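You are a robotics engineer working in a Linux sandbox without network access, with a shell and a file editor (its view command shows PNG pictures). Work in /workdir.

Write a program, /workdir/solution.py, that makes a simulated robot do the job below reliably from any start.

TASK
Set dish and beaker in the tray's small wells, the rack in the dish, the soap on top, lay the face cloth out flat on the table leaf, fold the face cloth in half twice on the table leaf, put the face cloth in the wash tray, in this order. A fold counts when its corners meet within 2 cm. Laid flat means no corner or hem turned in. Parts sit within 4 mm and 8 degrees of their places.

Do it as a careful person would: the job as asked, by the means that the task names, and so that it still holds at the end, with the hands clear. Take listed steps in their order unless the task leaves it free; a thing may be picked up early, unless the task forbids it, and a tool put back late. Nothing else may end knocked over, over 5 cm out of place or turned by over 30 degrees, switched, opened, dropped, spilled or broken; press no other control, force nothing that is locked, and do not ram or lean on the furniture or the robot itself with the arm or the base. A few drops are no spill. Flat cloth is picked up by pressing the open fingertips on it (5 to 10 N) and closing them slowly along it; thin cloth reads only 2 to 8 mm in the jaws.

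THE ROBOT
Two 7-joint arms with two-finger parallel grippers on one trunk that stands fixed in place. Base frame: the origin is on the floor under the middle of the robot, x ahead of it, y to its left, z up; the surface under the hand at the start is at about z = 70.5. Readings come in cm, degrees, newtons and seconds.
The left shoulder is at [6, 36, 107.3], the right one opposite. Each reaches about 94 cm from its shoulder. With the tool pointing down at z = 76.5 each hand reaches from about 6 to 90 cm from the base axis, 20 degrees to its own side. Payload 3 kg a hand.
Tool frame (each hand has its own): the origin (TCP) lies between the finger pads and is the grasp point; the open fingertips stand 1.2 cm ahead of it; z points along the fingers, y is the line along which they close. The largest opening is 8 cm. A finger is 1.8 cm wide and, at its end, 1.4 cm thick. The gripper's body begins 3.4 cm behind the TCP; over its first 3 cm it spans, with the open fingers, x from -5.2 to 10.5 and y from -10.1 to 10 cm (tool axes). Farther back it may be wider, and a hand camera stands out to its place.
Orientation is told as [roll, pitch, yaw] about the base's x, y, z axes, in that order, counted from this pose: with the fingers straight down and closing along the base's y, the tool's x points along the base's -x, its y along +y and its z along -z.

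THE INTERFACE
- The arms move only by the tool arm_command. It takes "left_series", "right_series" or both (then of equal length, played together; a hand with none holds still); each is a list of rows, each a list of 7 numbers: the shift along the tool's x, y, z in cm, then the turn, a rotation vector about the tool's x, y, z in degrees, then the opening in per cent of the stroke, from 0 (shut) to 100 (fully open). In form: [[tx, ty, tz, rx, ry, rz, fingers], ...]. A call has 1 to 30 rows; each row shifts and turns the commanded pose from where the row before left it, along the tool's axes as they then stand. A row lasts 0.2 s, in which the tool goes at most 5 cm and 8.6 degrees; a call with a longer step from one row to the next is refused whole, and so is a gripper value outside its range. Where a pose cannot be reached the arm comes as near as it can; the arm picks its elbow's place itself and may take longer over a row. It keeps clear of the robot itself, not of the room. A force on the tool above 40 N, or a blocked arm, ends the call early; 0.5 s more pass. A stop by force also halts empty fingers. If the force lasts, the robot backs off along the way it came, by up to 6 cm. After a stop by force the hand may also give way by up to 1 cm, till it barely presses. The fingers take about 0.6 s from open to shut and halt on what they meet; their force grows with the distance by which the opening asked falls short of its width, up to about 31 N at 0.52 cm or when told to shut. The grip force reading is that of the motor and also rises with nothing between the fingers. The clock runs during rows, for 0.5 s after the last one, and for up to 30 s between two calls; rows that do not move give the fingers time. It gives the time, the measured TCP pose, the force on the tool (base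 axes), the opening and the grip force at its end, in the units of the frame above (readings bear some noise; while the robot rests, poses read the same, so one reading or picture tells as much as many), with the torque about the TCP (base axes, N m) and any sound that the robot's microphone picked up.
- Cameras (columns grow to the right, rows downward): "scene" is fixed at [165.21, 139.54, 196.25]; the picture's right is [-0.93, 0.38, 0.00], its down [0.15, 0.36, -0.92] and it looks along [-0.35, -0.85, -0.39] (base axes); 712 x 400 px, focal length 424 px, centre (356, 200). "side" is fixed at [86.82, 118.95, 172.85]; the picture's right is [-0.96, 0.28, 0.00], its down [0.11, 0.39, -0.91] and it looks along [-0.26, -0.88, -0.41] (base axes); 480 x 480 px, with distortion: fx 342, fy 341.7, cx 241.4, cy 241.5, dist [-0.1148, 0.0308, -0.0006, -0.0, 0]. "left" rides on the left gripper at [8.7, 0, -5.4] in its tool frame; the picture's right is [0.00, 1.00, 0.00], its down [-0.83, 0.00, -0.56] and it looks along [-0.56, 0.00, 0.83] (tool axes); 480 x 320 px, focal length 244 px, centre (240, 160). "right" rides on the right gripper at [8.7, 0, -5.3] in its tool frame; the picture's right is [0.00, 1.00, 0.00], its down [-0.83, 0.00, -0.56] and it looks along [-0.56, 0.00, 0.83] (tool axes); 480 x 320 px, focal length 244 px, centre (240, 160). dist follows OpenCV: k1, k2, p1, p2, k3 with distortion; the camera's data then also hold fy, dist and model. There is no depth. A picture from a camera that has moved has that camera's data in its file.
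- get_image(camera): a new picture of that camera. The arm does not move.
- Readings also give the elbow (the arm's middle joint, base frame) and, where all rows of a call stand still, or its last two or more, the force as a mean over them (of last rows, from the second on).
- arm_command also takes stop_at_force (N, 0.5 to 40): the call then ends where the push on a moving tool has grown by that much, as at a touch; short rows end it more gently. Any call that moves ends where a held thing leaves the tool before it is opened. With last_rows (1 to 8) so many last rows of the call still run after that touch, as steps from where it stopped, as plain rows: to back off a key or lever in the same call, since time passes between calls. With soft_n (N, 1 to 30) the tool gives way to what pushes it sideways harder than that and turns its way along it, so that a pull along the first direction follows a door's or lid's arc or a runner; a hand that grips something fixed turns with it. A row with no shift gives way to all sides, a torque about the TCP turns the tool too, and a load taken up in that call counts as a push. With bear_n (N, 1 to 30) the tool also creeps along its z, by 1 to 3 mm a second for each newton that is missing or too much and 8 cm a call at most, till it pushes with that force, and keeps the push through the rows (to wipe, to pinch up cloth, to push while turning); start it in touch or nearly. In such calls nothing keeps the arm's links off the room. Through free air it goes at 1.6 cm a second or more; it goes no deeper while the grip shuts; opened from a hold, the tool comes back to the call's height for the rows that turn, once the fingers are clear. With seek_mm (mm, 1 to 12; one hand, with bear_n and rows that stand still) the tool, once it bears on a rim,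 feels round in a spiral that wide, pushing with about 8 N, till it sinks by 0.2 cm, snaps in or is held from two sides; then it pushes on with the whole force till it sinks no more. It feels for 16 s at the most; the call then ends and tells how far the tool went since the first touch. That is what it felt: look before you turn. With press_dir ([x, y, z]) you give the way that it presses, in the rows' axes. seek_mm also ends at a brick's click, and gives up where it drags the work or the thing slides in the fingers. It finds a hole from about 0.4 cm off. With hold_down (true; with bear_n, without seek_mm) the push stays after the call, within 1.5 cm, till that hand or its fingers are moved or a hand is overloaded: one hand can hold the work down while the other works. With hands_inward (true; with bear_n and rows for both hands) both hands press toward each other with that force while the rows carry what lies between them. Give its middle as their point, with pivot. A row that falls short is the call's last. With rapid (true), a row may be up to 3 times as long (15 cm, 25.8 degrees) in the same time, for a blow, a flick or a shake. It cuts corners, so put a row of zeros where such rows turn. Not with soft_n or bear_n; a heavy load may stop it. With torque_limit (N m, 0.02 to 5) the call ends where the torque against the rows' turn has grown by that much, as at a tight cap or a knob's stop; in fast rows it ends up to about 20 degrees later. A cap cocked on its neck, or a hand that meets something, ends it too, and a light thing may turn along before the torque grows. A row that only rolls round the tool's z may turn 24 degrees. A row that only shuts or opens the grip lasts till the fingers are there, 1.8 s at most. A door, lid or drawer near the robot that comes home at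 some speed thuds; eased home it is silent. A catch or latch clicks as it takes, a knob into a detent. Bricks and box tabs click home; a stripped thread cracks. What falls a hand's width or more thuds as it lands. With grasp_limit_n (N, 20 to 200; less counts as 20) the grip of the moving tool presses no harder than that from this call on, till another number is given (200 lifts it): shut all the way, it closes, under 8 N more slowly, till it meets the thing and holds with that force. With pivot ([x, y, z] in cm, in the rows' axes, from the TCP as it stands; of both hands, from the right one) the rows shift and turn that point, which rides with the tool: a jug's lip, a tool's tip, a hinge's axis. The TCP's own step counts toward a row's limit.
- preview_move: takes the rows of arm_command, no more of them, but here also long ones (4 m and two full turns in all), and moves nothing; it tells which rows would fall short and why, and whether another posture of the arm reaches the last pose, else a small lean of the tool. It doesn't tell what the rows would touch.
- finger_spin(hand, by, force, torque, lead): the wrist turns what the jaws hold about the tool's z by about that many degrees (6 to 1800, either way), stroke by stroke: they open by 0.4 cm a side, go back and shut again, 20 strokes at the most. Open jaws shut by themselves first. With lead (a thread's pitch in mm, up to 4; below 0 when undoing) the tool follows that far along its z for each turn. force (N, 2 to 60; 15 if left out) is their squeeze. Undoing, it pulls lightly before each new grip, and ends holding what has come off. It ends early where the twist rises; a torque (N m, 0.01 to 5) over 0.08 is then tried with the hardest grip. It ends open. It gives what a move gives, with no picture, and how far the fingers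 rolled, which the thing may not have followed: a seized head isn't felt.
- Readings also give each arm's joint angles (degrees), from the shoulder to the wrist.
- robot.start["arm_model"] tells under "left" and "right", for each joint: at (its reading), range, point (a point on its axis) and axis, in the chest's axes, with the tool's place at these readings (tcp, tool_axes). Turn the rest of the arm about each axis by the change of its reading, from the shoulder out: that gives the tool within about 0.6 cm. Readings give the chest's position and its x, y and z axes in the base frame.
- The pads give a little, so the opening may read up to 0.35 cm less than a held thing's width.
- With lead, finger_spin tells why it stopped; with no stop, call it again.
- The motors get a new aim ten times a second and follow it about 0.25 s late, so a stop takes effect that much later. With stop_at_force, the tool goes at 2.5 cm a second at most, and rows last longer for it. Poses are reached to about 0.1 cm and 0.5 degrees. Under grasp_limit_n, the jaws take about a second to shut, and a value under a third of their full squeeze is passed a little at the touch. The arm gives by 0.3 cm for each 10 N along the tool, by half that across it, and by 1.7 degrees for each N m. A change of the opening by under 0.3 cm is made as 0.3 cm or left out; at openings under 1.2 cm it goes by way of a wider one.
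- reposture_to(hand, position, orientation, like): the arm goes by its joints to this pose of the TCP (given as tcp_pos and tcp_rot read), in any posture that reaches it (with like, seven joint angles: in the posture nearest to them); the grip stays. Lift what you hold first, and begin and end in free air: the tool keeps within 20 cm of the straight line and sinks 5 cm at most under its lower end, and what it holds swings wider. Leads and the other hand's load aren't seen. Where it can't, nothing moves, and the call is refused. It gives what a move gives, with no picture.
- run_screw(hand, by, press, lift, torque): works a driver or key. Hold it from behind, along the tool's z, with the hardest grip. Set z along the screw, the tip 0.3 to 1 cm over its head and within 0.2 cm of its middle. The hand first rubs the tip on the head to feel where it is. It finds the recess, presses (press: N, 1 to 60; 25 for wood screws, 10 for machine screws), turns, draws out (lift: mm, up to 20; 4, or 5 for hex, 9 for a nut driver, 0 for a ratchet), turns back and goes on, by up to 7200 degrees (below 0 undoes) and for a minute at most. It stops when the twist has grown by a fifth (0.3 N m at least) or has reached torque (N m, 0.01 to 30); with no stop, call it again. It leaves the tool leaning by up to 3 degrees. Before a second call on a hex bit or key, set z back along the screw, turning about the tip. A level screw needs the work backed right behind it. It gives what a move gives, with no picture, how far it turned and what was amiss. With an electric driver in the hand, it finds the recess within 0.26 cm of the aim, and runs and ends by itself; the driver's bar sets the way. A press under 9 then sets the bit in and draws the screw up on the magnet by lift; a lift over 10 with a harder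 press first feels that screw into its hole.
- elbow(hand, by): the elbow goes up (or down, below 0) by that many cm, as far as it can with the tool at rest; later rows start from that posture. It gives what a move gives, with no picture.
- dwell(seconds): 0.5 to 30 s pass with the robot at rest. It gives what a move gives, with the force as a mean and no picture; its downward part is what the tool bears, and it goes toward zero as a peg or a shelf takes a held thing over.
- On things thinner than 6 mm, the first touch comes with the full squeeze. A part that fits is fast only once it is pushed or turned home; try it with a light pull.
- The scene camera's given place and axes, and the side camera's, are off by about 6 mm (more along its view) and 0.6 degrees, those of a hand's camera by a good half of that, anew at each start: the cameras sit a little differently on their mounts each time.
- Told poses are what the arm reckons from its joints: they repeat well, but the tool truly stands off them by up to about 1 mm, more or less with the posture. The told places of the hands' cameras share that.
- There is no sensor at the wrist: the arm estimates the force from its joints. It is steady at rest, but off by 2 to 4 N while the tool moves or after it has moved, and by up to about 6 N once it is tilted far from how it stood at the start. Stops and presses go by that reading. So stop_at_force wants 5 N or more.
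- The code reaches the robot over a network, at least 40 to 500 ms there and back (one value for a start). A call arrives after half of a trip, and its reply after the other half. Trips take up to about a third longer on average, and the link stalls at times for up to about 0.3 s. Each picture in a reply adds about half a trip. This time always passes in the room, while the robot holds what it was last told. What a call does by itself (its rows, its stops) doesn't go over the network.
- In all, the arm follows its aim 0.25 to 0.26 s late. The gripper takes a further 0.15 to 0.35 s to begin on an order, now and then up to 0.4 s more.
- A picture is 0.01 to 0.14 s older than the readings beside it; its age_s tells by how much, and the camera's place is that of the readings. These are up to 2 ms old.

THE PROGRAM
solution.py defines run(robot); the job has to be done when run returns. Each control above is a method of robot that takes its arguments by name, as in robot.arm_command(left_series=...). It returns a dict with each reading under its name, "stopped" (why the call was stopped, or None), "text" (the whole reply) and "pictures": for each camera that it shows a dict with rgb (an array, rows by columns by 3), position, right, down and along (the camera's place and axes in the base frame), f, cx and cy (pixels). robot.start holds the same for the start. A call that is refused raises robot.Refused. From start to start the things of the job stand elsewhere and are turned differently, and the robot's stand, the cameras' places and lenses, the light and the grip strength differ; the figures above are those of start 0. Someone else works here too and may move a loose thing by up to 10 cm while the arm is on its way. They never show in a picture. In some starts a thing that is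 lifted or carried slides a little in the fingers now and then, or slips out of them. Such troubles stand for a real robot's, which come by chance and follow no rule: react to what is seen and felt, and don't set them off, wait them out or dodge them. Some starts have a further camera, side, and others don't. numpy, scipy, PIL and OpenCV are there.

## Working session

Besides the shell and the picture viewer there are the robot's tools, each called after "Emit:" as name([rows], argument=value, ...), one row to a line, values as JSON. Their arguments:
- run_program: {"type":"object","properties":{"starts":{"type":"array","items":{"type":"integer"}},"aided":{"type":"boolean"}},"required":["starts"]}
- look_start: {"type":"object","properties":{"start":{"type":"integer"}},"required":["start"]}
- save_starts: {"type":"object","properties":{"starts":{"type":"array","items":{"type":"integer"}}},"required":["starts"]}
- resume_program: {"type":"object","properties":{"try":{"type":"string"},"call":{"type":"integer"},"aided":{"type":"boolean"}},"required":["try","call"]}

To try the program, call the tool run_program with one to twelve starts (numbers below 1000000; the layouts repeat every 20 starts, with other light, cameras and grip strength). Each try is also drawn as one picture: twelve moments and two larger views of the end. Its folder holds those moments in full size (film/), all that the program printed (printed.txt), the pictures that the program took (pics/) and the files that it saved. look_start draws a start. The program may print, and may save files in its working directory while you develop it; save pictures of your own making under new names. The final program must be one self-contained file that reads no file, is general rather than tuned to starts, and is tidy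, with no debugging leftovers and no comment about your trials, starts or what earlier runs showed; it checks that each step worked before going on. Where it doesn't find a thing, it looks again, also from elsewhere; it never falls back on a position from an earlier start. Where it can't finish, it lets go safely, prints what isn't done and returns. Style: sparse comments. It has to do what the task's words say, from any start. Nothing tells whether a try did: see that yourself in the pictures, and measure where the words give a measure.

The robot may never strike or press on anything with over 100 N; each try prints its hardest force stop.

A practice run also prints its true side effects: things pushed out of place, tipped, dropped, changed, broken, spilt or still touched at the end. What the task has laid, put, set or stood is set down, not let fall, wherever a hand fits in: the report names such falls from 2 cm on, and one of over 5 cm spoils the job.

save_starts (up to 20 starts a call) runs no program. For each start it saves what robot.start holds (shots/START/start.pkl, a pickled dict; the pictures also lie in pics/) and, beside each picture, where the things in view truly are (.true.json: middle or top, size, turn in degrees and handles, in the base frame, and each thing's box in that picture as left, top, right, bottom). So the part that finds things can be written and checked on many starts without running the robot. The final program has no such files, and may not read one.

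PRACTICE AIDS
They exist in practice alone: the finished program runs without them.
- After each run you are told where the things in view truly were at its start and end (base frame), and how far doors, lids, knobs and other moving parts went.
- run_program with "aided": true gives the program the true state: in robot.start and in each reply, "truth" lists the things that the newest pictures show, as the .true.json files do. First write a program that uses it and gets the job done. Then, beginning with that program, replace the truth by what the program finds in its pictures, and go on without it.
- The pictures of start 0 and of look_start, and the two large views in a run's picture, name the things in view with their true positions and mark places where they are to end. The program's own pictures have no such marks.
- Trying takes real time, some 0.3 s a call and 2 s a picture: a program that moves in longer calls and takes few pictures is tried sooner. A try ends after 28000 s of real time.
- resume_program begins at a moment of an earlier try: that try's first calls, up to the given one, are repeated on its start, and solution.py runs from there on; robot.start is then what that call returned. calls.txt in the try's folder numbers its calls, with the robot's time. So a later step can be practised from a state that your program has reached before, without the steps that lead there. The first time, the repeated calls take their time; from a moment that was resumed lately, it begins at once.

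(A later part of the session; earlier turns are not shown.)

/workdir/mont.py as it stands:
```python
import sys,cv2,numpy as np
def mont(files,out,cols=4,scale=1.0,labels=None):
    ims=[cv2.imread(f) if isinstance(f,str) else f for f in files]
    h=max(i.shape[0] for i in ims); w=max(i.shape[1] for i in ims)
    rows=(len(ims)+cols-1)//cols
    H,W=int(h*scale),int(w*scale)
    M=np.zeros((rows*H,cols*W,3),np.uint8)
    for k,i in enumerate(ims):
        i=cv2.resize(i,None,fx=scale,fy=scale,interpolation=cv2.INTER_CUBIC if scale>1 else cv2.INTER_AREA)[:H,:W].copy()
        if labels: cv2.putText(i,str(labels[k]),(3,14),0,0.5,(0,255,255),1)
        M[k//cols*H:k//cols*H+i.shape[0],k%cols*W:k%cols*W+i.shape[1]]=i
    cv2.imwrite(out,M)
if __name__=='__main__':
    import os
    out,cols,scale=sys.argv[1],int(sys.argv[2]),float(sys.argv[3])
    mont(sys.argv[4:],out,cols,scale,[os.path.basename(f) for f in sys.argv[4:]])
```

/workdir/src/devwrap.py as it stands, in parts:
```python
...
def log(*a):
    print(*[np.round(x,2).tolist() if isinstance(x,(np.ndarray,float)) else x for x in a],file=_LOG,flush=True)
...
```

```bash
cd /workdir && cat sumr.py f2.py f1r.py pv.py; grep '##' runs/046_start56/log.txt | cut -c1-420
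```

```text
import sys,glob,re,ast,numpy as np
V='-n' in sys.argv
for d in sorted(sum([glob.glob('runs/'+a+'*') for a in sys.argv[1:]],[])):
    out=[]; 
    for l in open(d+'/log.txt'):
        if l.startswith('## overview'):
            n=l.split()[2]; st=re.search(r'stage (\w+)',l).group(1); tr=l.split('TRUE')[1].strip(); t=ast.literal_eval(tr)
            s=(n+':' if V else '')+st[0].replace('N','')
            if t:
                c=np.array(t[0])[:,:2]; D=np.linalg.norm(c[:,None]-c,axis=2); s+='/%d'%round(t[1]*100)
                if st=='1': s+='[%.1f]'%np.sort(D,axis=1)[:,1].max()
                if st in'23': s+='[%.1f]'%D.max()
            out.append(s)
        elif l.startswith('## best_pair'): out.extend(['c'+l.split()[2]]*V)
        elif l.startswith('## take') and l.split()[2]=='False': out.append('MISS')
        elif 'brush-move' in l: out.append('BR')
        elif l.startswith('## carry False'): out.append('DROP')
        elif l.startswith('## ') and l.split()[1] not in('take_corners','take_side','carry','held','over','parts','brush'): out.append({'pull':'P','lay':'L','shake_out':'SH','fold_once':'F1','fold_again':'F2','stow':'ST'}.get(l.split()[1],l.split()[1]))
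    print(d[5:],' '.join(out))
import sys,glob,re,ast,numpy as np
r=lambda a:str(np.round(a,1).tolist()).replace(' ','')
rows=[]
for d in sorted(sum([glob.glob('runs/'+a+'*') for a in sys.argv[1:]],[])):
    L=open(d+'/log.txt').readlines(); idx=None
    T=lambda k:np.array(ast.literal_eval(L[k].split('TRUE')[1].strip())[0])
    for i,l in enumerate(L):
        if l.startswith('## overview') and 'stage 0' in l:
            c0=T(i); m=c0.mean(0); idx=sorted(range(4),key=lambda k:(np.degrees(np.arctan2(*(c0[k]-m)[1::-1]))-90)%360); flat=c0[idx]
        if l.startswith('## fold_again'):
            j=max(k for k in range(i) if L[k].startswith('## overview')); h=T(j)[idx]
            ks=[k for k in range(i,len(L)) if L[k].startswith("## overview")]
            if not ks: continue
            k=ks[0]; q=T(k)[idx]; q=q-q[1]
            g=[x for x in range(j,i) if 'pinch-grip' in L[x]]
            P=[ast.literal_eval(re.search(r"\('r', (\[.*?\]), .*?\], ([\d.]+)\)",L[x]).group(1)) for x in g]; G=[float(re.search(r"\], ([\d.]+)\)",L[x]).group(1)) for x in g]
            mv=[x for x in range(j,i) if 'carry-move' in L[x]]; ge=re.search(r"\], ([\d.]+)\)",L[mv[0]]).group(1) if mv else '-'
            ov=[x for x in range(j,i) if L[x].startswith('## over ')]; o=np.array(ast.literal_eval(L[ov[0]][8:])[0])[idx] if ov else h
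            print(d[-2:],L[k].split()[2],'L%s R%s'%(r((h[3]-h[0])[:2]),r((h[2]-h[1])[:2])),'z%.1f'%(h[3,2]-70.8),'fin%.1f'%(h[0,1]-P[0][1]-G[0]/2),'g%.2f/%s'%(G[-1],ge),'lag%s'%r((o-o[1])[[3,0],1]),'in%s out%s'%(r(q[3,:2]),r(q[0])),'r'+re.search(r'ruck ([\d.]+)',L[k]).group(1),'a'+L[k].split()[4],re.search(r'stage (\w)',L[k]).group(1))
import sys,glob,re,ast,numpy as np
R=[]
for d in sorted(sum([glob.glob('runs/'+a+'*') for a in sys.argv[1:]],[])):
    L=open(d+'/log.txt').readlines()
    for i,l in enumerate(L):
        if l.startswith('## fold_once True'):
            j=max(k for k in range(i) if L[k].startswith('## overview')); c0=np.array(ast.literal_eval(L[j].split('TRUE')[1].strip())[0])
            quad=np.array(ast.literal_eval(re.search(r'area \d+ (\[\[.*?\]\])',L[j]).group(1)))
            m=c0.mean(0); idx=sorted(range(4),key=lambda k:(np.degrees(np.arctan2(*(c0[k]-m)[1::-1]))-90)%360); z=c0[idx,2]-70.8; c0=c0[idx,:2]
            gs=[k for k in range(j,i) if 'pinch-grip' in L[k]]; g=gs[-1]; H=np.array([ast.literal_eval(x) for x in re.findall(r"\('[lr]', (\[.*?\])",L[g])])[:,:2]
            G=[float(x) for x in re.findall(r"\], ([\d.]+)\)",L[g])]
            held=np.array(ast.literal_eval([L[k] for k in range(j,i) if L[k].startswith('## held')][0][8:])[0])[idx]
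            E=np.array(ast.literal_eval([L[k] for k in range(j,i) if L[k].startswith('## carry')][0][14:]))[:,:2]
            k=min(k for k in range(i,len(L)) if L[k].startswith('## overview')); c1=np.array(ast.literal_eval(L[k].split('TRUE')[1].strip())[0])[idx]
            u=(c0[2]+c0[3]-c0[0]-c0[1]); u/=np.linalg.norm(u); B=np.array([u,[-u[1],u[0]]]).T
            sw=int(np.linalg.norm(c0[2]-c0[3])<np.linalg.norm(c0[0]-c0[1]))
            R.append(dict(n=d[5:].replace('start',''),sw=sw,c=idx[3]%2,gc=(H-c0[:1:-1])@B,en=(E-c0[:2])@B,res=(c1[:1:-1,:2]-c1[:2,:2])@B,G=G,hc=(held[:1:-1,:2]-H)@B,qe=(quad-c0)@B,z=c1[:1:-1,2]-70.8,ang=np.degrees(np.arctan2(u[1],u[0])),sides=np.linalg.norm(c0-np.roll(c0,-1,0),axis=1)))
r=lambda a:str(np.round(a,1).tolist()).replace(' ','')
if __name__=='__main__':
  for q in sorted(R,key=lambda q:(q['sw'],q['c'],q['n'])): print(q['n'],'sw',q['sw'],'c',q['c'],'a%.0f'%q['ang'],r(q['sides']),'gc',r(q['gc'].ravel()),'en',r(q['en'].ravel()),'res',r(q['res'].ravel()),'k',r(q['res'][:,0]-q['en'][:,0]-q['gc'][:,0]),'G',q['G'])
# top views of overviews with the chosen grips: pv.py out RUN:n ...
import sys,pickle,glob,re,ast,numpy as np,cv2
src=''.join(open('src/'+f).read() for f in('00_head.py','10_vision.py','20_motion.py','30_parts.py','40_cloth.py')); exec(src)
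from mont import mont
ims=[];lab=[]
for a in sys.argv[2:]:
    run,ns=a.split(':'); L=open(f'runs/{run}/log.txt').readlines()
    for n in map(int,ns.split(',')):
        views=[]
        for k in(n-1,n):
            r=pickle.load(open(glob.glob(f'runs/{run}/L{k:03d}_*')[0],'rb')); c=Camera(); c.mount[:]=r['mount']; c.cast=r['cast']
            views.append(View(next(iter(r['pictures'].values())),c,8))
        i=[i for i,l in enumerate(L) if l.startswith(f'## overview n{n} ')][0]
        q=np.array(ast.literal_eval(re.search(r'area \d+ (\[\[.*?\]\])',L[i]).group(1))); m=q.mean(0)
        g=Grid(m-24,m+24,0.15); im=sample(views[1].image,g.pixels(views[1],TABLE+.5)); im=np.ascontiguousarray(np.clip(im[...,::-1]*190,0,255).astype(np.uint8))
        P=lambda p:tuple(int(v) for v in g.cell(p)[::-1])
        t=ast.literal_eval(L[i].split('TRUE')[1].strip())
        for k,c in enumerate(t[0] if t else []): cv2.circle(im,P(c),4,(0,0,255),1); cv2.putText(im,'%d %.1f'%(k,c[2]-70.8),P(c),0,0.4,(0,0,255),1)
        act=''
        for l in L[i+1:]:
            if l.startswith('## overview'): break
            if l.startswith('## take_corners'):
                for x,y,gp in re.findall(r"'\((-?[\d.]+),(-?[\d.]+) .*?', ([\d.]+)",l): cv2.drawMarker(im,P((float(x),float(y))),(255,0,0),1,10,2); act+=' '+gp
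            if l.split()[0]=='##' and l.split()[1] in('pull','lay','shake_out'): act+=' '+l.split()[1]
        ims.append(im); lab.append(run[9:]+' n%d'%n+act)
mont(ims,sys.argv[1],5,1.0,lab)
## parts done 150.1
## overview n30 area 317 [[40.6, 15.5], [29.9, 8.3], [41.0, -11.9], [53.3, -3.3]] [12.9, 23.1, 15.1, 22.7] misfit 3.7 ruck 104.0 stage None TRUE ([[35.5, 14.7, 70.8], [32.6, 2.7, 71.0], [46.1, -7.8, 70.8], [38.6, 13.4, 73.6]], 0.37)
## best_pair 5.6 {'left': '(35.0,14.1 a105 f2.7)', 'right': '(50.2,-5.7 a149 f2.6)'} ['(32.2,9.7 a116 f2.8)', '(32.9,5.0 a206 f4.5)', '(32.4,0.9 a124 f3.8)', '(47.3,-9.8 a107 f1.7)', '(35.0,14.1 a105 f2.7)']
## take_corners True {'right': ('(47.3,-9.8 a107 f1.7)', 0.68)}
## carry True [[50.4, -14.6, 72.7]]
## pull True t179
## overview n33 area 424 [[31.9, 12.1], [36.3, -10.1], [54.8, -17.2], [50.2, 9.9]] [22.7, 19.8, 27.5, 18.4] misfit 3.4 ruck 111.1 stage None TRUE ([[35.5, 13.2, 70.8], [32.5, 0.0, 70.9], [50.5, -15.3, 70.8], [48.6, 11.5, 70.8]], 0.49)
## best_pair 0.7 {'left': '(48.7,11.7 a88 f0.4)', 'right': '(51.5,-17.9 a77 f0.3)'} ['(33.2,3.6 a172 f5.3)', '(32.8,-0.2 a153 f4.4)', '(51.5,-17.9 a77 f0.3)', '(48.7,11.7 a88 f0.4)', '(35.5,13.4 a80 f0.0)', '(32.0,8.3 a99 f2.1)']
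## take_corners True {'left': ('(48.7,11.7 a88 f0.4)', 0.49), 'right': ('(51.5,-17.9 a77 f0.3)', 0.68)}
## carry True [[30.6, 4.5, 102.2], [30.6, -19.3, 102.3]]
## carry True [[30.5, 4.5, 102.5], [30.6, -20.4, 102.5]]
## carry True [[30.5, 4.5, 102.5], [30.5, -21.3, 102.5]]
## carry True [[30.5, 4.4, 102.6], [30.6, -22.3, 102.5]]
## carry True [[63.8, 4.5, 72.9], [63.7, -22.2, 72.8]]
## lay True t221
## overview n37 area 851 [[36.4, 3.8], [39.8, -26.0], [67.7, -23.2], [66.0, 5.5]] [29.9, 28.0, 28.7, 29.6] misfit 0.6 ruck 0.0 stage 0 TRUE ([[36.8, 3.8, 70.8], [39.7, -25.9, 71.0], [66.0, -22.8, 70.8], [66.1, 5.8, 70.9]], 0.97)
## take_corners True {'left': ('(66.0,5.5 a90 f0.0)', 0.49), 'right': ('(67.7,-23.2 a90 f0.0)', 0.46)}
## held ([[36.9, 3.8, 70.8], [39.6, -25.8, 71.0], [64.9, -22.5, 70.8], [63.0, 5.5, 71.5]], 0.91)
## carry True [[41.8, 1.8, 74.3], [42.3, -23.0, 74.3]]
## over ([[36.9, 3.8, 70.8], [39.6, -25.8, 71.0], [43.5, -24.8, 73.1], [41.8, 3.5, 73.6]], 0.47)
## fold_once True t253
## overview n43 area 405 [[36.6, 3.8], [39.9, -26.2], [52.7, -25.1], [50.3, 4.6]] [30.1, 12.9, 29.8, 13.7] misfit 0.6 ruck 31.7 stage None TRUE ([[36.9, 3.8, 70.8], [39.6, -25.8, 70.9], [42.0, -25.9, 72.2], [43.1, 3.7, 72.1]], 0.47)
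## overview n45 area 407 [[36.5, 3.8], [39.8, -26.2], [52.7, -25.1], [50.3, 4.6]] [30.1, 12.9, 29.8, 13.8] misfit 0.6 ruck 31.5 stage None TRUE ([[36.9, 3.8, 70.8], [39.6, -25.8, 70.9], [42.0, -25.9, 72.2], [43.1, 3.7, 72.1]], 0.47)
## best_pair 1.4 {'left': '(50.5,4.7 a89 f0.7)', 'right': '(53.0,-25.0 a89 f0.8)'} ['(39.5,-26.3 a83 f1.3)', '(53.0,-25.0 a89 f0.8)', '(50.5,4.7 a89 f0.7)', '(36.9,3.8 a90 f0.3)']
## take_corners True {'left': ('(50.5,4.7 a89 f0.7)', 0.42), 'right': ('(53.0,-25.0 a89 f0.8)', 0.3)}
## carry True [[30.6, 4.4, 102.1], [30.4, -19.6, 102.1]]
## carry True [[30.6, 4.5, 102.5], [30.5, -20.4, 102.5]]
## carry True [[30.5, 4.4, 102.6], [30.6, -21.4, 102.5]]
## carry True [[64.0, 4.5, 73.0], [63.7, -21.4, 72.8]]
## lay True t290
## overview n49 area 448 [[49.9, 7.1], [50.7, -22.5], [65.0, -22.5], [65.8, 6.8]] [29.6, 14.3, 29.3, 15.9] misfit 1.5 ruck 1.7 stage None TRUE ([[53.7, 7.4, 70.8], [52.2, -22.4, 70.9], [52.2, -22.8, 71.8], [50.7, 6.7, 70.8]], 0.51)
## best_pair 2.4 {'left': '(50.7,6.4 a107 f1.3)', 'right': '(52.3,-22.9 a97 f0.5)'} ['(52.3,-22.9 a97 f0.5)', '(65.4,-22.5 a91 f1.2)', '(66.4,6.5 a86 f0.2)', '(50.7,6.4 a107 f1.3)']
## take_corners True {'right': ('(52.3,-22.9 a97 f0.5)', 0.46)}
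## carry True [[52.5, -28.5, 72.7]]
## pull True t314
## overview n52 area 470 [[46.3, -1.4], [51.5, -29.9], [65.8, -27.8], [62.1, 3.3]] [29.0, 14.4, 31.2, 16.5] misfit 1.3 ruck 4.8 stage None TRUE ([[50.9, 1.5, 70.8], [51.1, -27.2, 70.8], [51.5, -31.2, 72.1], [46.0, -2.6, 70.8]], 0.54)
## best_pair 1.2 {'left': '(62.5,2.2 a94 f0.5)', 'right': '(65.1,-28.1 a94 f0.6)'} ['(51.1,-31.6 a58 f1.7)', '(65.1,-28.1 a94 f0.6)', '(62.5,2.2 a94 f0.5)', '(51.8,1.6 a122 f3.6)', '(46.1,-2.6 a90 f0.0)']
## take_corners True {'left': ('(62.5,2.2 a94 f0.5)', 0.49), 'right': ('(65.1,-28.1 a94 f0.6)', 0.61)}
## carry True [[30.6, 4.6, 102.2], [30.7, -19.3, 102.4]]
## carry True [[30.6, 4.5, 102.5], [30.6, -20.4, 102.4]]
## carry True [[30.5, 4.4, 102.5], [30.6, -21.3, 102.6]]
## carry True [[64.0, 4.5, 72.8], [63.9, -21.5, 72.8]]
## lay True t359
## overview n56 area 446 [[50.8, 6.0], [51.4, -24.7], [65.6, -23.0], [65.7, 7.1]] [30.7, 14.3, 30.0, 14.9] misfit 1.1 ruck 2.5 stage None TRUE ([[55.0, 7.5, 70.8], [52.2, -22.0, 70.8], [51.7, -24.8, 70.9], [50.0, 4.8, 70.8]], 0.51)
## best_pair 1.7 {'left': '(49.8,5.0 a76 f1.1)', 'right': '(51.8,-24.7 a89 f0.0)'} ['(51.8,-24.7 a89 f0.0)', '(66.3,-23.2 a81 f0.7)', '(66.3,6.0 a90 f0.4)', '(56.0,7.4 a127 f4.0)', '(49.8,5.0 a76 f1.1)']
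## take_corners True {'right': ('(51.8,-24.7 a89 f0.0)', 0.49)}
## carry True [[50.4, -30.5, 72.8]]
## pull True t383
## overview n59 area 493 [[45.5, -3.3], [48.8, -32.6], [63.9, -31.1], [62.0, 0.2]] [29.5, 15.2, 31.4, 16.9] misfit 1.3 ruck 1.3 stage None TRUE ([[51.1, -0.5, 70.8], [49.8, -29.9, 70.8], [48.9, -33.1, 71.7], [45.6, -3.8, 70.8]], 0.56)
## best_pair 0.8 {'left': '(62.5,-0.9 a95 f0.3)', 'right': '(63.3,-31.3 a96 f0.5)'} ['(48.9,-33.4 a70 f0.8)', '(63.3,-31.3 a96 f0.5)', '(62.5,-0.9 a95 f0.3)', '(51.9,-0.6 a122 f3.0)', '(45.7,-3.8 a90 f0.0)']
## take_corners True {'left': ('(62.5,-0.9 a95 f0.3)', 0.46), 'right': ('(63.3,-31.3 a96 f0.5)', 0.65)}
## carry True [[30.5, 4.5, 102.0], [30.6, -19.4, 102.3]]
## carry True [[30.5, 4.5, 102.5], [30.5, -20.4, 102.4]]
## carry True [[30.6, 4.4, 102.6], [30.6, -21.3, 102.6]]
## carry True [[63.7, 4.4, 72.8], [63.9, -21.3, 73.0]]
## lay True t426
## overview n63 area 450 [[50.6, 5.9], [51.7, -24.7], [65.7, -23.1], [65.7, 7.5]] [30.6, 14.1, 30.6, 15.2] misfit 1.6 ruck 3.0 stage None TRUE ([[55.2, 7.7, 70.8], [52.8, -21.9, 71.0], [51.4, -24.8, 70.8], [49.9, 4.7, 70.8]], 0.51)
## best_pair 1.6 {'left': '(49.7,4.9 a77 f1.0)', 'right': '(51.5,-24.8 a85 f0.0)'} ['(51.5,-24.8 a85 f0.0)', '(66.5,-23.0 a87 f0.5)', '(66.3,5.8 a98 f0.6)', '(55.3,7.5 a127 f4.9)', '(49.7,4.9 a77 f1.0)']
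## take_corners True {'right': ('(51.5,-24.8 a85 f0.0)', 0.46)}
## carry True [[49.5, -30.5, 72.8]]
## pull True t450
## overview n66 area 501 [[46.1, -3.3], [47.6, -32.6], [63.1, -31.5], [62.7, 0.6]] [29.4, 15.5, 32.1, 17.0] misfit 2.0 ruck 1.7 stage None TRUE ([[51.6, -0.2, 70.8], [49.7, -29.9, 70.8], [47.8, -32.9, 71.4], [45.5, -3.7, 70.8]], 0.57)
## best_pair 0.8 {'left': '(62.8,-1.4 a97 f0.4)', 'right': '(62.9,-31.6 a96 f0.4)'} ['(47.9,-33.2 a75 f0.3)', '(62.9,-31.6 a96 f0.4)', '(62.8,-1.4 a97 f0.4)', '(52.2,-0.2 a112 f2.5)', '(45.6,-3.8 a89 f0.0)']
## take_corners True {'left': ('(62.8,-1.4 a97 f0.4)', 0.65), 'right': ('(62.9,-31.6 a96 f0.4)', 0.53)}
## carry True [[30.6, 4.4, 102.3], [30.6, -19.5, 102.2]]
## carry True [[30.6, 4.5, 102.5], [30.6, -20.5, 102.5]]
## carry True [[30.5, 4.4, 102.5], [30.5, -21.3, 102.5]]
## carry True [[63.9, 4.4, 72.9], [63.9, -21.5, 73.0]]
## lay True t495
## overview n70 area 443 [[50.5, 5.2], [52.7, -25.0], [66.1, -23.2], [65.5, 7.7]] [30.3, 13.5, 30.9, 15.3] misfit 1.7 ruck 2.4 stage None TRUE ([[55.4, 7.5, 70.8], [53.6, -22.2, 71.0], [51.7, -24.8, 70.9], [49.4, 4.3, 70.8]], 0.5)
## best_pair 1.8 {'left': '(49.2,4.7 a72 f1.1)', 'right': '(51.9,-25.1 a79 f0.1)'} ['(51.9,-25.1 a79 f0.1)', '(66.7,-23.1 a89 f1.0)', '(66.5,5.7 a96 f0.6)', '(55.5,7.3 a124 f4.2)', '(49.2,4.7 a72 f1.1)']
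## take_corners True {'right': ('(51.9,-25.1 a79 f0.1)', 0.49)}
## carry True [[50.5, -30.6, 72.8]]
## pull True t519
## overview n73 area 500 [[45.7, -3.9], [49.1, -32.7], [64.4, -31.4], [62.5, 0.6]] [29.0, 15.4, 32.0, 17.4] misfit 1.8 ruck 1.4 stage None TRUE ([[51.8, -0.5, 70.8], [50.8, -30.2, 70.9], [48.8, -33.1, 71.4], [45.7, -4.2, 70.8]], 0.57)
## best_pair 1.0 {'left': '(45.8,-4.2 a91 f0.0)', 'right': '(49.0,-33.2 a75 f0.4)'} ['(49.0,-33.2 a75 f0.4)', '(63.9,-31.5 a94 f0.4)', '(62.8,-1.2 a100 f0.6)', '(52.4,-0.5 a113 f2.4)', '(45.8,-4.2 a91 f0.0)']
## take_corners True {'right': ('(63.9,-31.5 a94 f0.4)', 0.61)}
## carry True [[48.3, -36.5, 72.8]]
## shake_out True t558
```

```bash
cd /workdir && cat > flat.py <<'EOF'
import sys,glob,re,ast,numpy as np
r=lambda a:str(np.round(a,1).tolist()).replace(' ','')
rows=[]
for d in sorted(sum([glob.glob('runs/'+a+'*') for a in sys.argv[1:]],[])):
    L=open(d+'/log.txt').readlines()
    for i,l in enumerate(L):
        if l.startswith('## overview'):
            t=ast.literal_eval(l.split('TRUE')[1].strip())
            area=int(l.split()[4])
            if not t or area<800: continue
            quad=np.array(ast.literal_eval(re.search(r'area \d+ (\[\[.*?\]\])',l).group(1)))
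            c=np.array(t[0]); idx=[np.linalg.norm(c[:,:2]-q,axis=1).argmin() for q in quad]; c=c[idx]
            s=np.linalg.norm(quad-np.roll(quad,-1,0),axis=1)
            rows.append((t[1],d[5:].replace('start','')+' '+l.split()[2]+' open %.2f'%t[1]+' a%d '%area+r(s)+' e'+r(np.linalg.norm(c[:,:2]-quad,axis=1))+' z'+r(c[:,2]-70.8)+' '+re.search(r'misfit.*stage \w',l).group(0)))
for _,x in sorted(rows): print(x)
EOF
python3 flat.py 039 045 046 027
```

```text
039_36 n132 open 0.92 a812 [26.2,27.2,30.4,29.8] e[0.6,1.5,0.5,0.7] z[0.1,1.9,0.0,0.0] misfit 1.0 ruck 18.5 stage N
039_36 n173 open 0.92 a807 [29.8,29.7,28.9,25.1] e[0.4,0.4,0.4,2.6] z[0.3,0.2,0.4,0.0] misfit 0.8 ruck 0.0 stage N
045_50 n40 open 0.92 a817 [25.3,28.6,30.4,29.8] e[0.4,0.8,0.7,0.5] z[0.0,0.0,0.0,0.0] misfit 1.4 ruck 0.0 stage N
027_30 n32 open 0.93 a821 [25.2,28.7,30.6,29.8] e[0.4,1.1,0.6,0.5] z[0.0,0.0,0.0,0.0] misfit 1.2 ruck 0.0 stage N
039_44 n154 open 0.93 a824 [25.6,28.7,30.6,29.7] e[0.2,1.2,0.7,0.4] z[0.0,0.0,0.4,0.3] misfit 1.0 ruck 0.0 stage N
039_44 n253 open 0.93 a823 [26.4,29.8,30.9,27.6] e[4.2,0.2,0.4,1.3] z[0.1,0.6,0.0,0.7] misfit 1.8 ruck 0.7 stage N
027_21 n36 open 0.94 a826 [30.1,26.8,27.4,30.1] e[0.5,0.3,1.9,0.2] z[0.0,0.4,2.1,0.0] misfit 1.8 ruck 0.8 stage N
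039_44 n245 open 0.94 a830 [26.0,30.2,30.9,27.9] e[4.7,0.1,0.6,1.2] z[0.2,0.7,0.0,0.7] misfit 1.3 ruck 0.1 stage N
039_44 n249 open 0.94 a833 [26.6,29.9,31.0,27.8] e[4.2,0.1,0.4,1.3] z[0.2,0.5,0.0,0.7] misfit 1.7 ruck 0.7 stage N
039_27 n117 open 0.96 a847 [28.2,28.8,29.9,28.9] e[0.8,0.9,0.3,0.4] z[0.0,0.5,0.2,0.0] misfit 0.9 ruck 0.0 stage 0
039_31 n165 open 0.96 a842 [29.6,28.5,28.5,28.8] e[0.3,0.3,0.8,0.7] z[0.0,0.9,0.1,0.0] misfit 0.9 ruck 0.0 stage 0
039_36 n34 open 0.96 a845 [29.8,27.6,28.6,29.9] e[0.6,0.0,2.4,0.4] z[0.0,0.2,0.0,0.0] misfit 0.7 ruck 0.0 stage N
039_36 n82 open 0.96 a852 [30.0,28.3,28.4,29.4] e[0.4,0.2,1.0,0.6] z[0.1,0.0,0.9,0.0] misfit 0.9 ruck 0.0 stage 0
039_44 n158 open 0.96 a855 [30.0,28.9,28.2,29.4] e[0.3,0.3,0.7,0.6] z[0.0,0.0,0.2,0.0] misfit 0.7 ruck 0.0 stage 0
045_41 n38 open 0.96 a849 [29.9,28.2,28.1,29.8] e[0.5,0.3,0.8,0.3] z[0.0,0.4,1.3,0.2] misfit 0.9 ruck 0.4 stage 0
045_43 n50 open 0.96 a841 [29.5,27.9,28.6,29.4] e[0.5,0.1,1.1,0.3] z[0.0,0.2,1.3,0.5] misfit 1.4 ruck 4.9 stage N
045_45 n36 open 0.96 a841 [29.8,28.9,28.8,28.1] e[0.5,0.4,0.3,0.3] z[0.0,0.2,0.3,0.0] misfit 0.7 ruck 2.5 stage N
046_63 n37 open 0.96 a845 [27.9,29.1,29.8,29.1] e[4.0,0.7,0.5,0.4] z[0.0,0.4,0.0,0.1] misfit 1.8 ruck 0.0 stage N
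046_63 n41 open 0.96 a848 [29.8,29.2,28.3,28.7] e[0.4,0.2,0.5,0.8] z[0.0,0.1,0.1,0.6] misfit 0.9 ruck 0.2 stage 0
046_65 n47 open 0.96 a852 [29.9,29.0,28.5,28.6] e[0.2,0.2,0.8,0.7] z[0.0,0.0,0.2,0.2] misfit 0.7 ruck 0.0 stage 0
027_21 n112 open 0.97 a854 [30.0,28.3,28.6,29.4] e[0.3,0.0,0.9,0.5] z[0.0,0.0,0.6,0.0] misfit 1.0 ruck 0.0 stage N
027_22 n34 open 0.97 a853 [30.0,28.4,28.5,29.3] e[0.3,0.1,0.6,0.4] z[0.0,0.2,1.5,0.0] misfit 0.9 ruck 0.0 stage N
027_23 n41 open 0.97 a857 [29.8,29.4,28.5,28.8] e[0.2,0.1,0.5,0.7] z[0.0,0.1,0.1,0.8] misfit 0.9 ruck 0.0 stage 0
027_28 n45 open 0.97 a850 [28.1,28.6,29.9,29.4] e[0.5,0.9,0.2,0.4] z[0.0,1.0,0.1,0.1] misfit 1.0 ruck 0.0 stage N
027_30 n36 open 0.97 a854 [29.8,29.0,28.5,29.0] e[0.2,0.2,0.7,0.8] z[0.0,0.0,0.0,0.3] misfit 0.7 ruck 0.1 stage 0
027_39 n36 open 0.97 a865 [30.0,28.5,28.8,29.6] e[0.4,0.2,0.6,0.4] z[0.0,0.4,1.0,0.0] misfit 1.0 ruck 0.0 stage 0
039_26 n74 open 0.97 a864 [28.8,28.7,30.0,29.5] e[0.4,0.7,0.4,0.4] z[0.0,0.5,0.0,0.0] misfit 0.8 ruck 0.0 stage 0
039_27 n192 open 0.97 a850 [29.8,28.5,28.6,29.0] e[0.2,0.1,0.7,0.7] z[0.0,0.7,0.1,0.4] misfit 0.7 ruck 0.0 stage 0
039_27 n36 open 0.97 a847 [29.8,28.6,28.4,28.9] e[0.3,0.0,0.7,0.7] z[0.0,0.2,0.9,0.1] misfit 0.8 ruck 0.0 stage 0
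039_29 n40 open 0.97 a858 [29.9,28.7,28.7,29.2] e[0.3,0.1,0.6,0.5] z[0.0,0.2,0.3,0.2] misfit 0.7 ruck 0.0 stage 0
039_31 n108 open 0.97 a852 [29.9,29.1,28.6,28.6] e[0.2,0.1,0.5,0.7] z[0.4,0.0,0.0,1.1] misfit 0.7 ruck 0.0 stage 0
039_31 n37 open 0.97 a859 [29.8,29.0,28.7,29.1] e[0.3,0.1,0.3,0.4] z[0.0,0.2,0.8,0.1] misfit 0.6 ruck 0.0 stage 0
039_34 n104 open 0.97 a853 [28.4,29.0,30.0,28.8] e[0.7,0.7,0.2,0.2] z[0.1,0.4,0.2,0.3] misfit 0.7 ruck 0.0 stage 0
039_34 n77 open 0.97 a849 [28.2,28.9,29.8,29.0] e[0.8,0.9,0.3,0.5] z[0.0,0.5,0.0,0.1] misfit 0.8 ruck 0.0 stage 0
039_35 n109 open 0.97 a850 [28.7,29.4,29.8,28.2] e[0.6,0.1,0.4,0.4] z[0.0,0.8,0.0,0.0] misfit 0.7 ruck 0.0 stage N
039_35 n113 open 0.97 a853 [29.9,28.8,28.6,28.8] e[0.2,0.2,0.6,0.7] z[0.0,0.5,0.4,0.3] misfit 0.7 ruck 0.0 stage 0
039_35 n48 open 0.97 a852 [29.9,28.8,28.6,28.9] e[0.4,0.1,0.5,0.7] z[0.0,0.4,0.6,0.2] misfit 0.7 ruck 0.0 stage 0
039_36 n136 open 0.97 a853 [30.1,28.9,28.4,28.9] e[0.4,0.2,0.7,0.7] z[0.1,0.1,0.4,0.0] misfit 0.7 ruck 0.0 stage 0
039_37 n59 open 0.97 a858 [28.6,29.4,30.1,28.5] e[0.9,0.7,0.5,0.4] z[0.7,0.1,0.1,0.2] misfit 0.8 ruck 0.0 stage 0
039_37 n94 open 0.97 a847 [29.7,28.7,28.5,28.8] e[0.3,0.1,0.6,0.7] z[0.0,0.1,0.3,0.0] misfit 0.9 ruck 0.0 stage 0
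039_38 n101 open 0.97 a850 [28.4,28.8,29.7,29.0] e[0.9,0.7,0.5,0.2] z[0.6,0.4,0.8,0.0] misfit 0.7 ruck 0.0 stage 0
039_38 n74 open 0.97 a857 [29.7,29.3,28.4,28.9] e[0.2,0.1,0.4,0.8] z[0.2,0.0,0.0,0.5] misfit 0.6 ruck 0.0 stage 0
039_44 n98 open 0.97 a862 [28.5,29.5,29.6,29.3] e[0.4,0.6,0.5,0.5] z[0.0,0.0,0.0,0.0] misfit 0.7 ruck 0.0 stage 0
045_47 n36 open 0.97 a851 [29.9,28.5,28.5,29.0] e[0.4,0.1,0.8,0.7] z[0.0,0.2,0.9,0.1] misfit 0.9 ruck 0.0 stage 0
045_48 n39 open 0.97 a860 [28.4,29.2,30.0,29.0] e[0.7,0.5,0.3,0.3] z[0.0,0.3,0.1,0.0] misfit 0.6 ruck 0.0 stage 0
045_48 n80 open 0.97 a857 [28.2,29.3,29.7,29.3] e[0.4,0.6,0.4,0.5] z[0.1,0.6,0.0,0.0] misfit 0.7 ruck 0.0 stage 0
045_52 n37 open 0.97 a855 [29.8,28.6,28.8,29.3] e[0.4,0.1,0.5,0.3] z[0.0,0.2,1.0,0.1] misfit 0.9 ruck 0.0 stage 0
046_55 n36 open 0.97 a855 [30.0,28.4,28.6,29.4] e[0.6,0.2,0.9,0.6] z[0.0,0.4,1.1,0.1] misfit 1.0 ruck 0.0 stage 0
046_56 n37 open 0.97 a851 [30.0,28.0,28.8,29.6] e[0.4,0.1,1.7,0.3] z[0.0,0.2,0.0,0.1] misfit 0.6 ruck 0.0 stage 0
046_57 n34 open 0.97 a857 [29.9,28.8,28.7,29.0] e[0.5,0.2,0.6,0.7] z[0.0,0.3,0.3,0.0] misfit 0.7 ruck 0.0 stage 0
046_58 n34 open 0.97 a865 [30.1,28.7,28.9,29.4] e[0.4,0.1,0.6,0.5] z[0.0,0.4,0.9,0.0] misfit 0.8 ruck 0.0 stage 0
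046_64 n43 open 0.97 a855 [28.6,28.9,30.1,28.7] e[0.6,0.9,0.4,0.3] z[0.4,0.0,0.0,0.0] misfit 0.8 ruck 0.0 stage 0
046_65 n43 open 0.97 a848 [28.0,29.3,30.2,28.4] e[0.8,0.6,0.2,0.3] z[0.4,0.0,0.2,0.4] misfit 0.9 ruck 0.0 stage 0
046_68 n71 open 0.97 a854 [28.3,28.9,29.7,29.2] e[0.7,0.4,0.4,0.4] z[0.7,0.8,0.1,0.0] misfit 0.8 ruck 0.0 stage 0
046_73 n39 open 0.97 a858 [28.4,29.3,30.0,29.0] e[0.8,0.4,0.4,0.3] z[0.1,0.1,0.0,0.0] misfit 0.6 ruck 0.0 stage 0
027_20 n44 open 0.98 a860 [30.0,28.7,28.6,29.4] e[0.4,0.2,0.6,0.4] z[0.0,0.0,0.1,0.0] misfit 0.6 ruck 0.0 stage 0
027_21 n116 open 0.98 a865 [28.7,28.7,30.2,29.6] e[0.5,0.9,0.1,0.4] z[0.0,0.3,0.0,0.0] misfit 0.6 ruck 0.0 stage 0
027_21 n64 open 0.98 a859 [28.5,29.0,30.1,28.9] e[0.5,0.8,0.3,0.1] z[0.2,0.0,0.3,0.0] misfit 0.6 ruck 0.0 stage 0
027_22 n38 open 0.98 a857 [28.4,28.7,30.1,29.3] e[0.4,0.9,0.3,0.3] z[0.1,0.0,0.0,0.0] misfit 0.7 ruck 0.0 stage 0
027_23 n37 open 0.98 a857 [28.3,29.4,29.9,28.9] e[0.9,0.6,0.4,0.3] z[0.0,0.2,0.0,0.1] misfit 0.6 ruck 0.0 stage N
027_24 n37 open 0.98 a859 [28.5,29.0,29.9,29.2] e[0.5,0.6,0.3,0.3] z[0.0,0.6,0.0,0.0] misfit 0.6 ruck 0.0 stage 0
027_25 n39 open 0.98 a857 [29.8,28.7,28.8,29.3] e[0.3,0.1,0.5,0.4] z[0.0,0.2,0.9,0.0] misfit 0.7 ruck 0.0 stage 0
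027_28 n49 open 0.98 a857 [29.8,28.8,28.4,29.5] e[0.1,0.3,0.7,0.5] z[0.0,0.1,0.1,0.1] misfit 0.7 ruck 0.0 stage 0
027_33 n37 open 0.98 a861 [28.3,29.5,30.1,28.9] e[0.8,0.3,0.2,0.1] z[0.2,0.5,0.1,0.0] misfit 0.6 ruck 0.0 stage N
027_33 n41 open 0.98 a858 [29.8,28.9,28.5,29.2] e[0.4,0.4,0.7,0.7] z[0.1,0.2,0.3,0.2] misfit 0.6 ruck 0.0 stage 0
039_26 n32 open 0.98 a860 [29.9,28.4,28.9,29.4] e[0.3,0.1,0.6,0.3] z[0.0,0.2,1.1,0.2] misfit 0.9 ruck 0.0 stage 0
039_26 n97 open 0.98 a873 [29.0,28.8,30.2,29.5] e[0.4,0.9,0.3,0.4] z[0.0,0.4,0.5,0.1] misfit 0.7 ruck 0.0 stage 0
039_27 n75 open 0.98 a860 [28.6,28.8,29.9,29.3] e[0.4,0.8,0.1,0.2] z[0.1,0.4,0.3,0.2] misfit 0.7 ruck 0.0 stage 0
039_31 n195 open 0.98 a854 [28.4,29.4,29.9,28.7] e[0.7,0.8,0.5,0.3] z[0.8,0.5,0.4,0.0] misfit 0.8 ruck 0.0 stage 0
039_32 n40 open 0.98 a862 [29.8,28.8,28.9,29.4] e[0.4,0.1,0.5,0.3] z[0.0,0.2,0.7,0.3] misfit 0.7 ruck 0.0 stage 0
039_35 n160 open 0.98 a853 [28.4,29.0,30.0,28.7] e[0.9,0.7,0.2,0.2] z[0.2,0.4,0.4,0.4] misfit 0.7 ruck 0.0 stage 0
039_35 n238 open 0.98 a853 [29.6,29.4,28.6,28.7] e[0.3,0.4,0.4,0.8] z[0.1,0.4,0.0,0.8] misfit 0.8 ruck 0.0 stage 0
039_36 n109 open 0.98 a858 [30.0,29.2,28.5,29.0] e[0.3,0.2,0.5,0.7] z[0.2,0.2,0.3,0.1] misfit 0.7 ruck 0.0 stage 0
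039_36 n177 open 0.98 a867 [28.8,29.1,30.0,29.3] e[0.3,0.6,0.1,0.2] z[0.5,0.1,0.4,0.0] misfit 0.6 ruck 0.0 stage 0
039_37 n34 open 0.98 a858 [29.9,28.7,28.8,29.3] e[0.4,0.3,0.3,0.3] z[0.0,0.3,1.1,0.0] misfit 0.7 ruck 0.0 stage 0
039_38 n34 open 0.98 a858 [29.9,29.2,28.7,29.0] e[0.3,0.2,0.2,0.6] z[0.0,0.4,0.2,0.0] misfit 0.6 ruck 0.0 stage 0
039_44 n41 open 0.98 a860 [28.4,28.7,30.0,29.5] e[0.5,0.9,0.3,0.4] z[0.0,1.0,0.0,0.0] misfit 1.1 ruck 0.0 stage 0
039_53 n38 open 0.98 a863 [28.3,29.4,30.2,29.0] e[0.7,0.4,0.3,0.4] z[0.1,0.2,0.1,0.0] misfit 0.6 ruck 0.0 stage 0
039_53 n96 open 0.98 a867 [29.9,29.3,29.1,28.8] e[0.2,0.2,0.5,0.4] z[0.2,0.3,0.1,0.4] misfit 0.6 ruck 0.0 stage 0
045_40 n53 open 0.98 a862 [28.5,28.9,30.2,29.2] e[0.6,0.8,0.2,0.3] z[0.1,0.0,0.0,0.0] misfit 0.6 ruck 0.0 stage 0
045_42 n34 open 0.98 a850 [29.6,28.9,28.5,28.9] e[0.4,0.1,0.6,0.7] z[0.0,0.2,0.6,0.1] misfit 0.8 ruck 0.0 stage 0
045_43 n54 open 0.98 a857 [28.4,29.3,30.1,28.6] e[0.9,0.7,0.2,0.2] z[0.4,0.0,0.2,0.4] misfit 0.8 ruck 0.0 stage 0
045_45 n40 open 0.98 a858 [28.6,29.1,30.2,28.6] e[0.9,0.8,0.4,0.5] z[0.3,0.0,0.0,0.0] misfit 0.8 ruck 0.0 stage 0
045_46 n38 open 0.98 a861 [29.8,29.0,28.9,28.9] e[0.3,0.1,0.4,0.7] z[0.0,0.2,0.5,0.0] misfit 0.6 ruck 0.0 stage 0
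045_49 n35 open 0.98 a859 [30.0,28.3,28.7,29.6] e[0.4,0.1,0.9,0.3] z[0.0,0.2,0.5,0.0] misfit 0.9 ruck 0.0 stage 0
046_54 n43 open 0.98 a860 [29.8,28.9,28.3,29.6] e[0.6,0.2,0.8,0.6] z[0.7,0.0,0.1,0.1] misfit 0.7 ruck 0.0 stage 0
046_59 n39 open 0.98 a859 [30.0,29.2,28.5,28.9] e[0.6,0.3,0.4,0.8] z[0.0,0.3,0.1,0.3] misfit 0.7 ruck 0.0 stage 0
046_59 n75 open 0.98 a865 [28.8,28.8,30.2,29.2] e[0.5,0.7,0.2,0.4] z[0.0,0.8,0.0,0.5] misfit 0.9 ruck 0.0 stage 0
046_65 n39 open 0.98 a861 [29.8,29.2,28.9,29.0] e[0.4,0.1,0.4,0.6] z[0.0,0.2,1.0,0.3] misfit 0.6 ruck 0.0 stage N
046_68 n75 open 0.98 a857 [29.9,29.0,28.5,29.0] e[0.1,0.3,0.6,0.6] z[0.1,0.8,0.4,0.1] misfit 0.6 ruck 0.0 stage 0
046_73 n43 open 0.98 a851 [29.9,28.9,28.2,29.1] e[0.2,0.3,0.8,0.8] z[0.0,0.0,0.2,0.3] misfit 0.7 ruck 0.0 stage 0
039_27 n231 open 0.99 a853 [28.2,29.4,29.8,28.8] e[0.8,0.7,0.3,0.2] z[0.1,0.0,0.1,0.0] misfit 0.6 ruck 0.0 stage 0
039_29 n89 open 0.99 a866 [28.7,29.0,30.0,29.4] e[0.4,0.6,0.2,0.3] z[0.3,0.6,0.1,0.3] misfit 0.6 ruck 0.0 stage 0
039_32 n115 open 0.99 a866 [28.8,29.5,30.1,28.8] e[0.5,0.5,0.2,0.2] z[0.7,0.5,0.0,0.3] misfit 0.7 ruck 0.0 stage 0
039_32 n92 open 0.99 a865 [28.8,28.6,30.1,29.5] e[0.3,0.9,0.1,0.4] z[0.0,0.7,0.2,0.6] misfit 0.8 ruck 0.0 stage 0
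039_36 n38 open 0.99 a867 [28.8,28.9,30.1,29.4] e[0.2,0.6,0.1,0.1] z[0.2,0.0,0.0,0.0] misfit 0.6 ruck 0.0 stage 0
045_50 n50 open 0.99 a865 [29.9,29.5,29.1,28.6] e[0.1,0.1,0.3,0.5] z[0.0,0.1,0.0,0.1] misfit 0.6 ruck 0.0 stage 0
046_64 n47 open 0.99 a864 [30.0,28.9,28.9,29.2] e[0.1,0.1,0.4,0.4] z[0.0,0.1,0.5,0.1] misfit 0.7 ruck 0.0 stage 0
```

```bash
cd /workdir && python3 pv.py v/a.png 046_start56:37,43,49,52,56 && python3 sumr.py 046 045
```

```text
045_start40 /26 P /38 P /53 MISS L /82 L /82 L 0/98 F1 1/51[0.8] F2 /34 /34 P /34 L
045_start41 /39 P /51 MISS L 0/96 F1 1/51[1.3] F2 2/26[1.4] ST 3/25[1.2]
045_start42 /34 P /50 L 0/98 F1 1/51[0.6] F2 2/27[1.4] ST 3/26[1.4]
045_start43 /26 P /45 MISS L /96 L 0/98 F1 1/51[1.3] F2 2/27[2.1] ST 3/26[2.3]
045_start45 /34 P /52 L /96 L 0/98 F1 1/51[2.1] F2 2/27[2.0] ST 3/26[1.7]
045_start46 /34 P /49 L 0/98 F1 1/52[0.8] F2 2/27[1.4] ST 3/25[1.3]
045_start47 /34 P /48 L 0/97 F1 1/51[0.5] F2 2/27[1.5] ST 3/25[1.4]
045_start48 /25 P /41 P /60 L 0/97 F1 1/51[1.2] F2 /27 BR /27 BR /27 /27 SH /35 P /35 L /57 P /57 L /60 P /63 L 0/97 F1 1/51[0.8] F2
045_start49 /36 L 0/98 F1 1/51[0.6] F2 2/27[1.3] ST 3/25[1.3]
045_start50 /32 P /50 L /92 DROP L /51 L 0/99 F1 1/52[0.6] F2 2/27[1.8] ST 3/26[1.7]
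045_start51 
045_start52 /36 P /47 P /68 L 0/97 F1 1/52[0.8] F2 2/26[1.4] ST 3/25[1.4]
046_start54 /35 L /38 P /52 L 0/98 F1 1/52[1.3] F2 2/27[1.6] pat pat pat pat 2/27[1.6] ST 3/25[1.4]
046_start55 /39 P /54 L 0/97 F1 1/51[0.9] F2 2/27[1.4] pat pat pat pat 2/27[1.4] ST 3/25[1.1]
046_start56 /37 P /49 L 0/97 F1 /47 /47 L /51 P /54 L /51 P /56 L /51 P /57 L /50 P /57 SH
046_start57 /35 P /58 L 0/97 F1 1/51[1.0] F2 2/27[1.5] pat pat pat pat 2/27[1.6] ST 3/26[1.5]
046_start58 /38 P /63 L 0/97 F1 1/51[0.8] F2 2/26[1.3] pat pat pat pat 2/26[1.3] ST 3/26[1.3]
046_start59 /38 P /54 P /76 L 0/98 F1 1/51[0.6] F2 /34 /34 P /34 L /38 P /39 MISS L /55 P /69 L 0/98 L
046_start60 
046_start63 /26 P /44 P /59 L /96 L 0/96 F1 1/53[1.1] F2 2/27[2.0] pat pat pat pat 2/27[2.1] ST 3/26[2.0]
046_start64 /27 P /39 MISS MISS P /40 L /79 L 0/97 L 0/99 F1 1/52[0.9] F2 2/27[1.3] pat pat pat pat 2/27[1.3] ST 3/26[1.2]
046_start65 /34 P /52 P /80 L /98 L 0/97 L 0/96 F1 1/51[0.5] F2 2/26[1.4] pat pat pat pat 2/26[1.4] ST 3/25[1.4]
046_start68 /25 P /48 MISS P /59 DROP L /24 P /25 P /25 SH /43 P /42 L /54 P /53 MISS L 0/97 L 0/98 F1
046_start73 /35 P /47 P /54 MISS L 0/97 L 0/98 F1 1/52[0.9] F2 2/27[1.6] pat pat pat pat 2/27[1.7] ST 3/26[1.6]
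```

View /workdir/v/a.png

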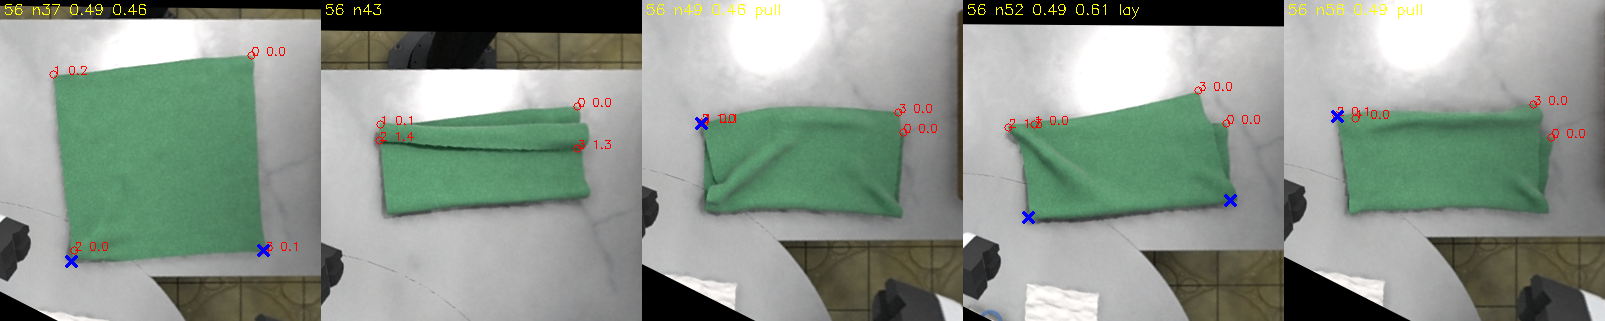

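```bash
cd /workdir && python3 f2.py 045 046; python3 f1r.py 045 046
```

```text
40 n64 L[0.2,0.1] R[0.6,-0.6] z1.6 fin-0.3 g0.77/0.58 lag[5.9,17.3] in[1.6,-0.6] out[-4.3,17.3,0.0] r19.1 a294 N
41 n49 L[-0.8,-1.0] R[0.3,-1.0] z1.1 fin0.4 g0.80/0.74 lag[6.5,7.7] in[0.4,-1.3] out[0.7,-0.2,2.3] r0.1 a229 2
42 n45 L[-0.5,-0.4] R[-0.1,-0.3] z1.3 fin0.6 g0.83/0.74 lag[7.0,8.0] in[0.0,-0.9] out[0.3,0.5,2.4] r0.6 a229 2
43 n65 L[0.0,-0.5] R[0.9,-0.9] z1.7 fin0.3 g0.80/0.72 lag[6.5,6.6] in[0.8,-1.9] out[0.2,0.0,2.1] r2.0 a231 2
45 n51 L[-0.3,-1.0] R[1.6,-1.4] z1.8 fin0.6 g0.86/0.82 lag[5.3,6.8] in[1.4,-1.3] out[1.3,-0.2,2.3] r0.4 a230 2
46 n49 L[-0.5,-0.6] R[-0.1,-0.3] z1.3 fin0.6 g0.84/0.81 lag[6.1,7.1] in[0.0,-0.9] out[0.2,0.5,2.3] r0.8 a229 2
47 n47 L[-0.3,-0.4] R[-0.2,-0.2] z1.3 fin0.5 g0.81/0.73 lag[6.8,7.9] in[0.2,-1.1] out[0.4,0.4,2.5] r0.2 a228 2
48 n50 L[0.1,-0.5] R[0.7,-1.0] z1.4 fin0.9 g0.91/0.81 lag[6.2,6.6] in[2.0,-2.5] out[1.1,-0.6,1.9] r3.7 a239 N
49 n46 L[-0.4,-0.5] R[-0.1,-0.4] z1.3 fin0.6 g0.90/0.81 lag[6.5,7.7] in[0.3,-0.8] out[0.4,0.5,2.3] r1.3 a230 2
50 n61 L[-0.4,-0.4] R[0.4,-0.1] z1.2 fin0.5 g0.82/0.64 lag[5.7,9.7] in[0.9,-1.6] out[0.7,-0.5,2.0] r0.0 a229 2
52 n48 L[-0.5,-0.6] R[0.0,-0.5] z1.4 fin0.6 g0.86/0.83 lag[6.7,7.7] in[0.2,-0.9] out[0.6,0.4,2.5] r0.8 a229 2
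54 n54 L[-0.3,-1.0] R[1.2,-0.6] z1.3 fin0.7 g0.84/0.8 lag[4.6,6.5] in[1.2,-1.0] out[0.8,0.2,1.7] r0.2 a232 2
55 n47 L[-0.6,-0.7] R[0.3,-0.3] z1.4 fin0.6 g0.82/0.7 lag[4.1,6.1] in[0.7,-1.2] out[1.1,0.0,2.3] r0.2 a230 2
57 n45 L[-0.8,-0.6] R[0.1,-0.2] z1.2 fin0.7 g0.87/0.71 lag[4.4,5.8] in[0.6,-1.1] out[0.8,0.4,2.4] r2.0 a230 2
58 n45 L[-0.5,-0.6] R[0.0,-0.4] z1.3 fin0.6 g0.81/0.69 lag[6.6,7.7] in[0.4,-1.1] out[0.4,0.2,2.2] r0.0 a233 2
59 n50 L[-0.5,-0.4] R[0.1,-0.3] z1.2 fin0.8 g0.72/0.38 lag[6.5,15.1] in[1.1,-0.8] out[-4.6,15.1,-0.2] r21.3 a293 N
63 n52 L[0.1,-0.8] R[1.1,-0.2] z1.1 fin0.3 g0.81/0.78 lag[5.0,7.7] in[1.8,-0.6] out[0.6,1.0,2.5] r1.3 a232 2
64 n58 L[-0.6,-0.7] R[0.5,-0.4] z1.3 fin0.5 g0.90/0.74 lag[5.6,6.8] in[0.8,-1.0] out[1.0,0.2,2.2] r0.7 a230 2
65 n58 L[-0.4,-0.3] R[0.3,0.0] z1.3 fin0.5 g0.83/0.75 lag[7.1,7.8] in[0.1,-0.9] out[0.2,0.5,2.4] r0.6 a227 2
73 n54 L[0.5,-0.7] R[0.8,-0.2] z1.1 fin0.8 g0.87/0.81 lag[5.3,7.7] in[1.1,-0.7] out[0.1,0.5,1.8] r0.2 a231 2Traceback (most recent call last):
  File "/workdir/f1r.py", line 14, in <module>
    k=min(k for k in range(i,len(L)) if L[k].startswith('## overview')); c1=np.array(ast.literal_eval(L[k].split('TRUE')[1].strip())[0])[idx]
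ValueError: min() iterable argument is empty
```

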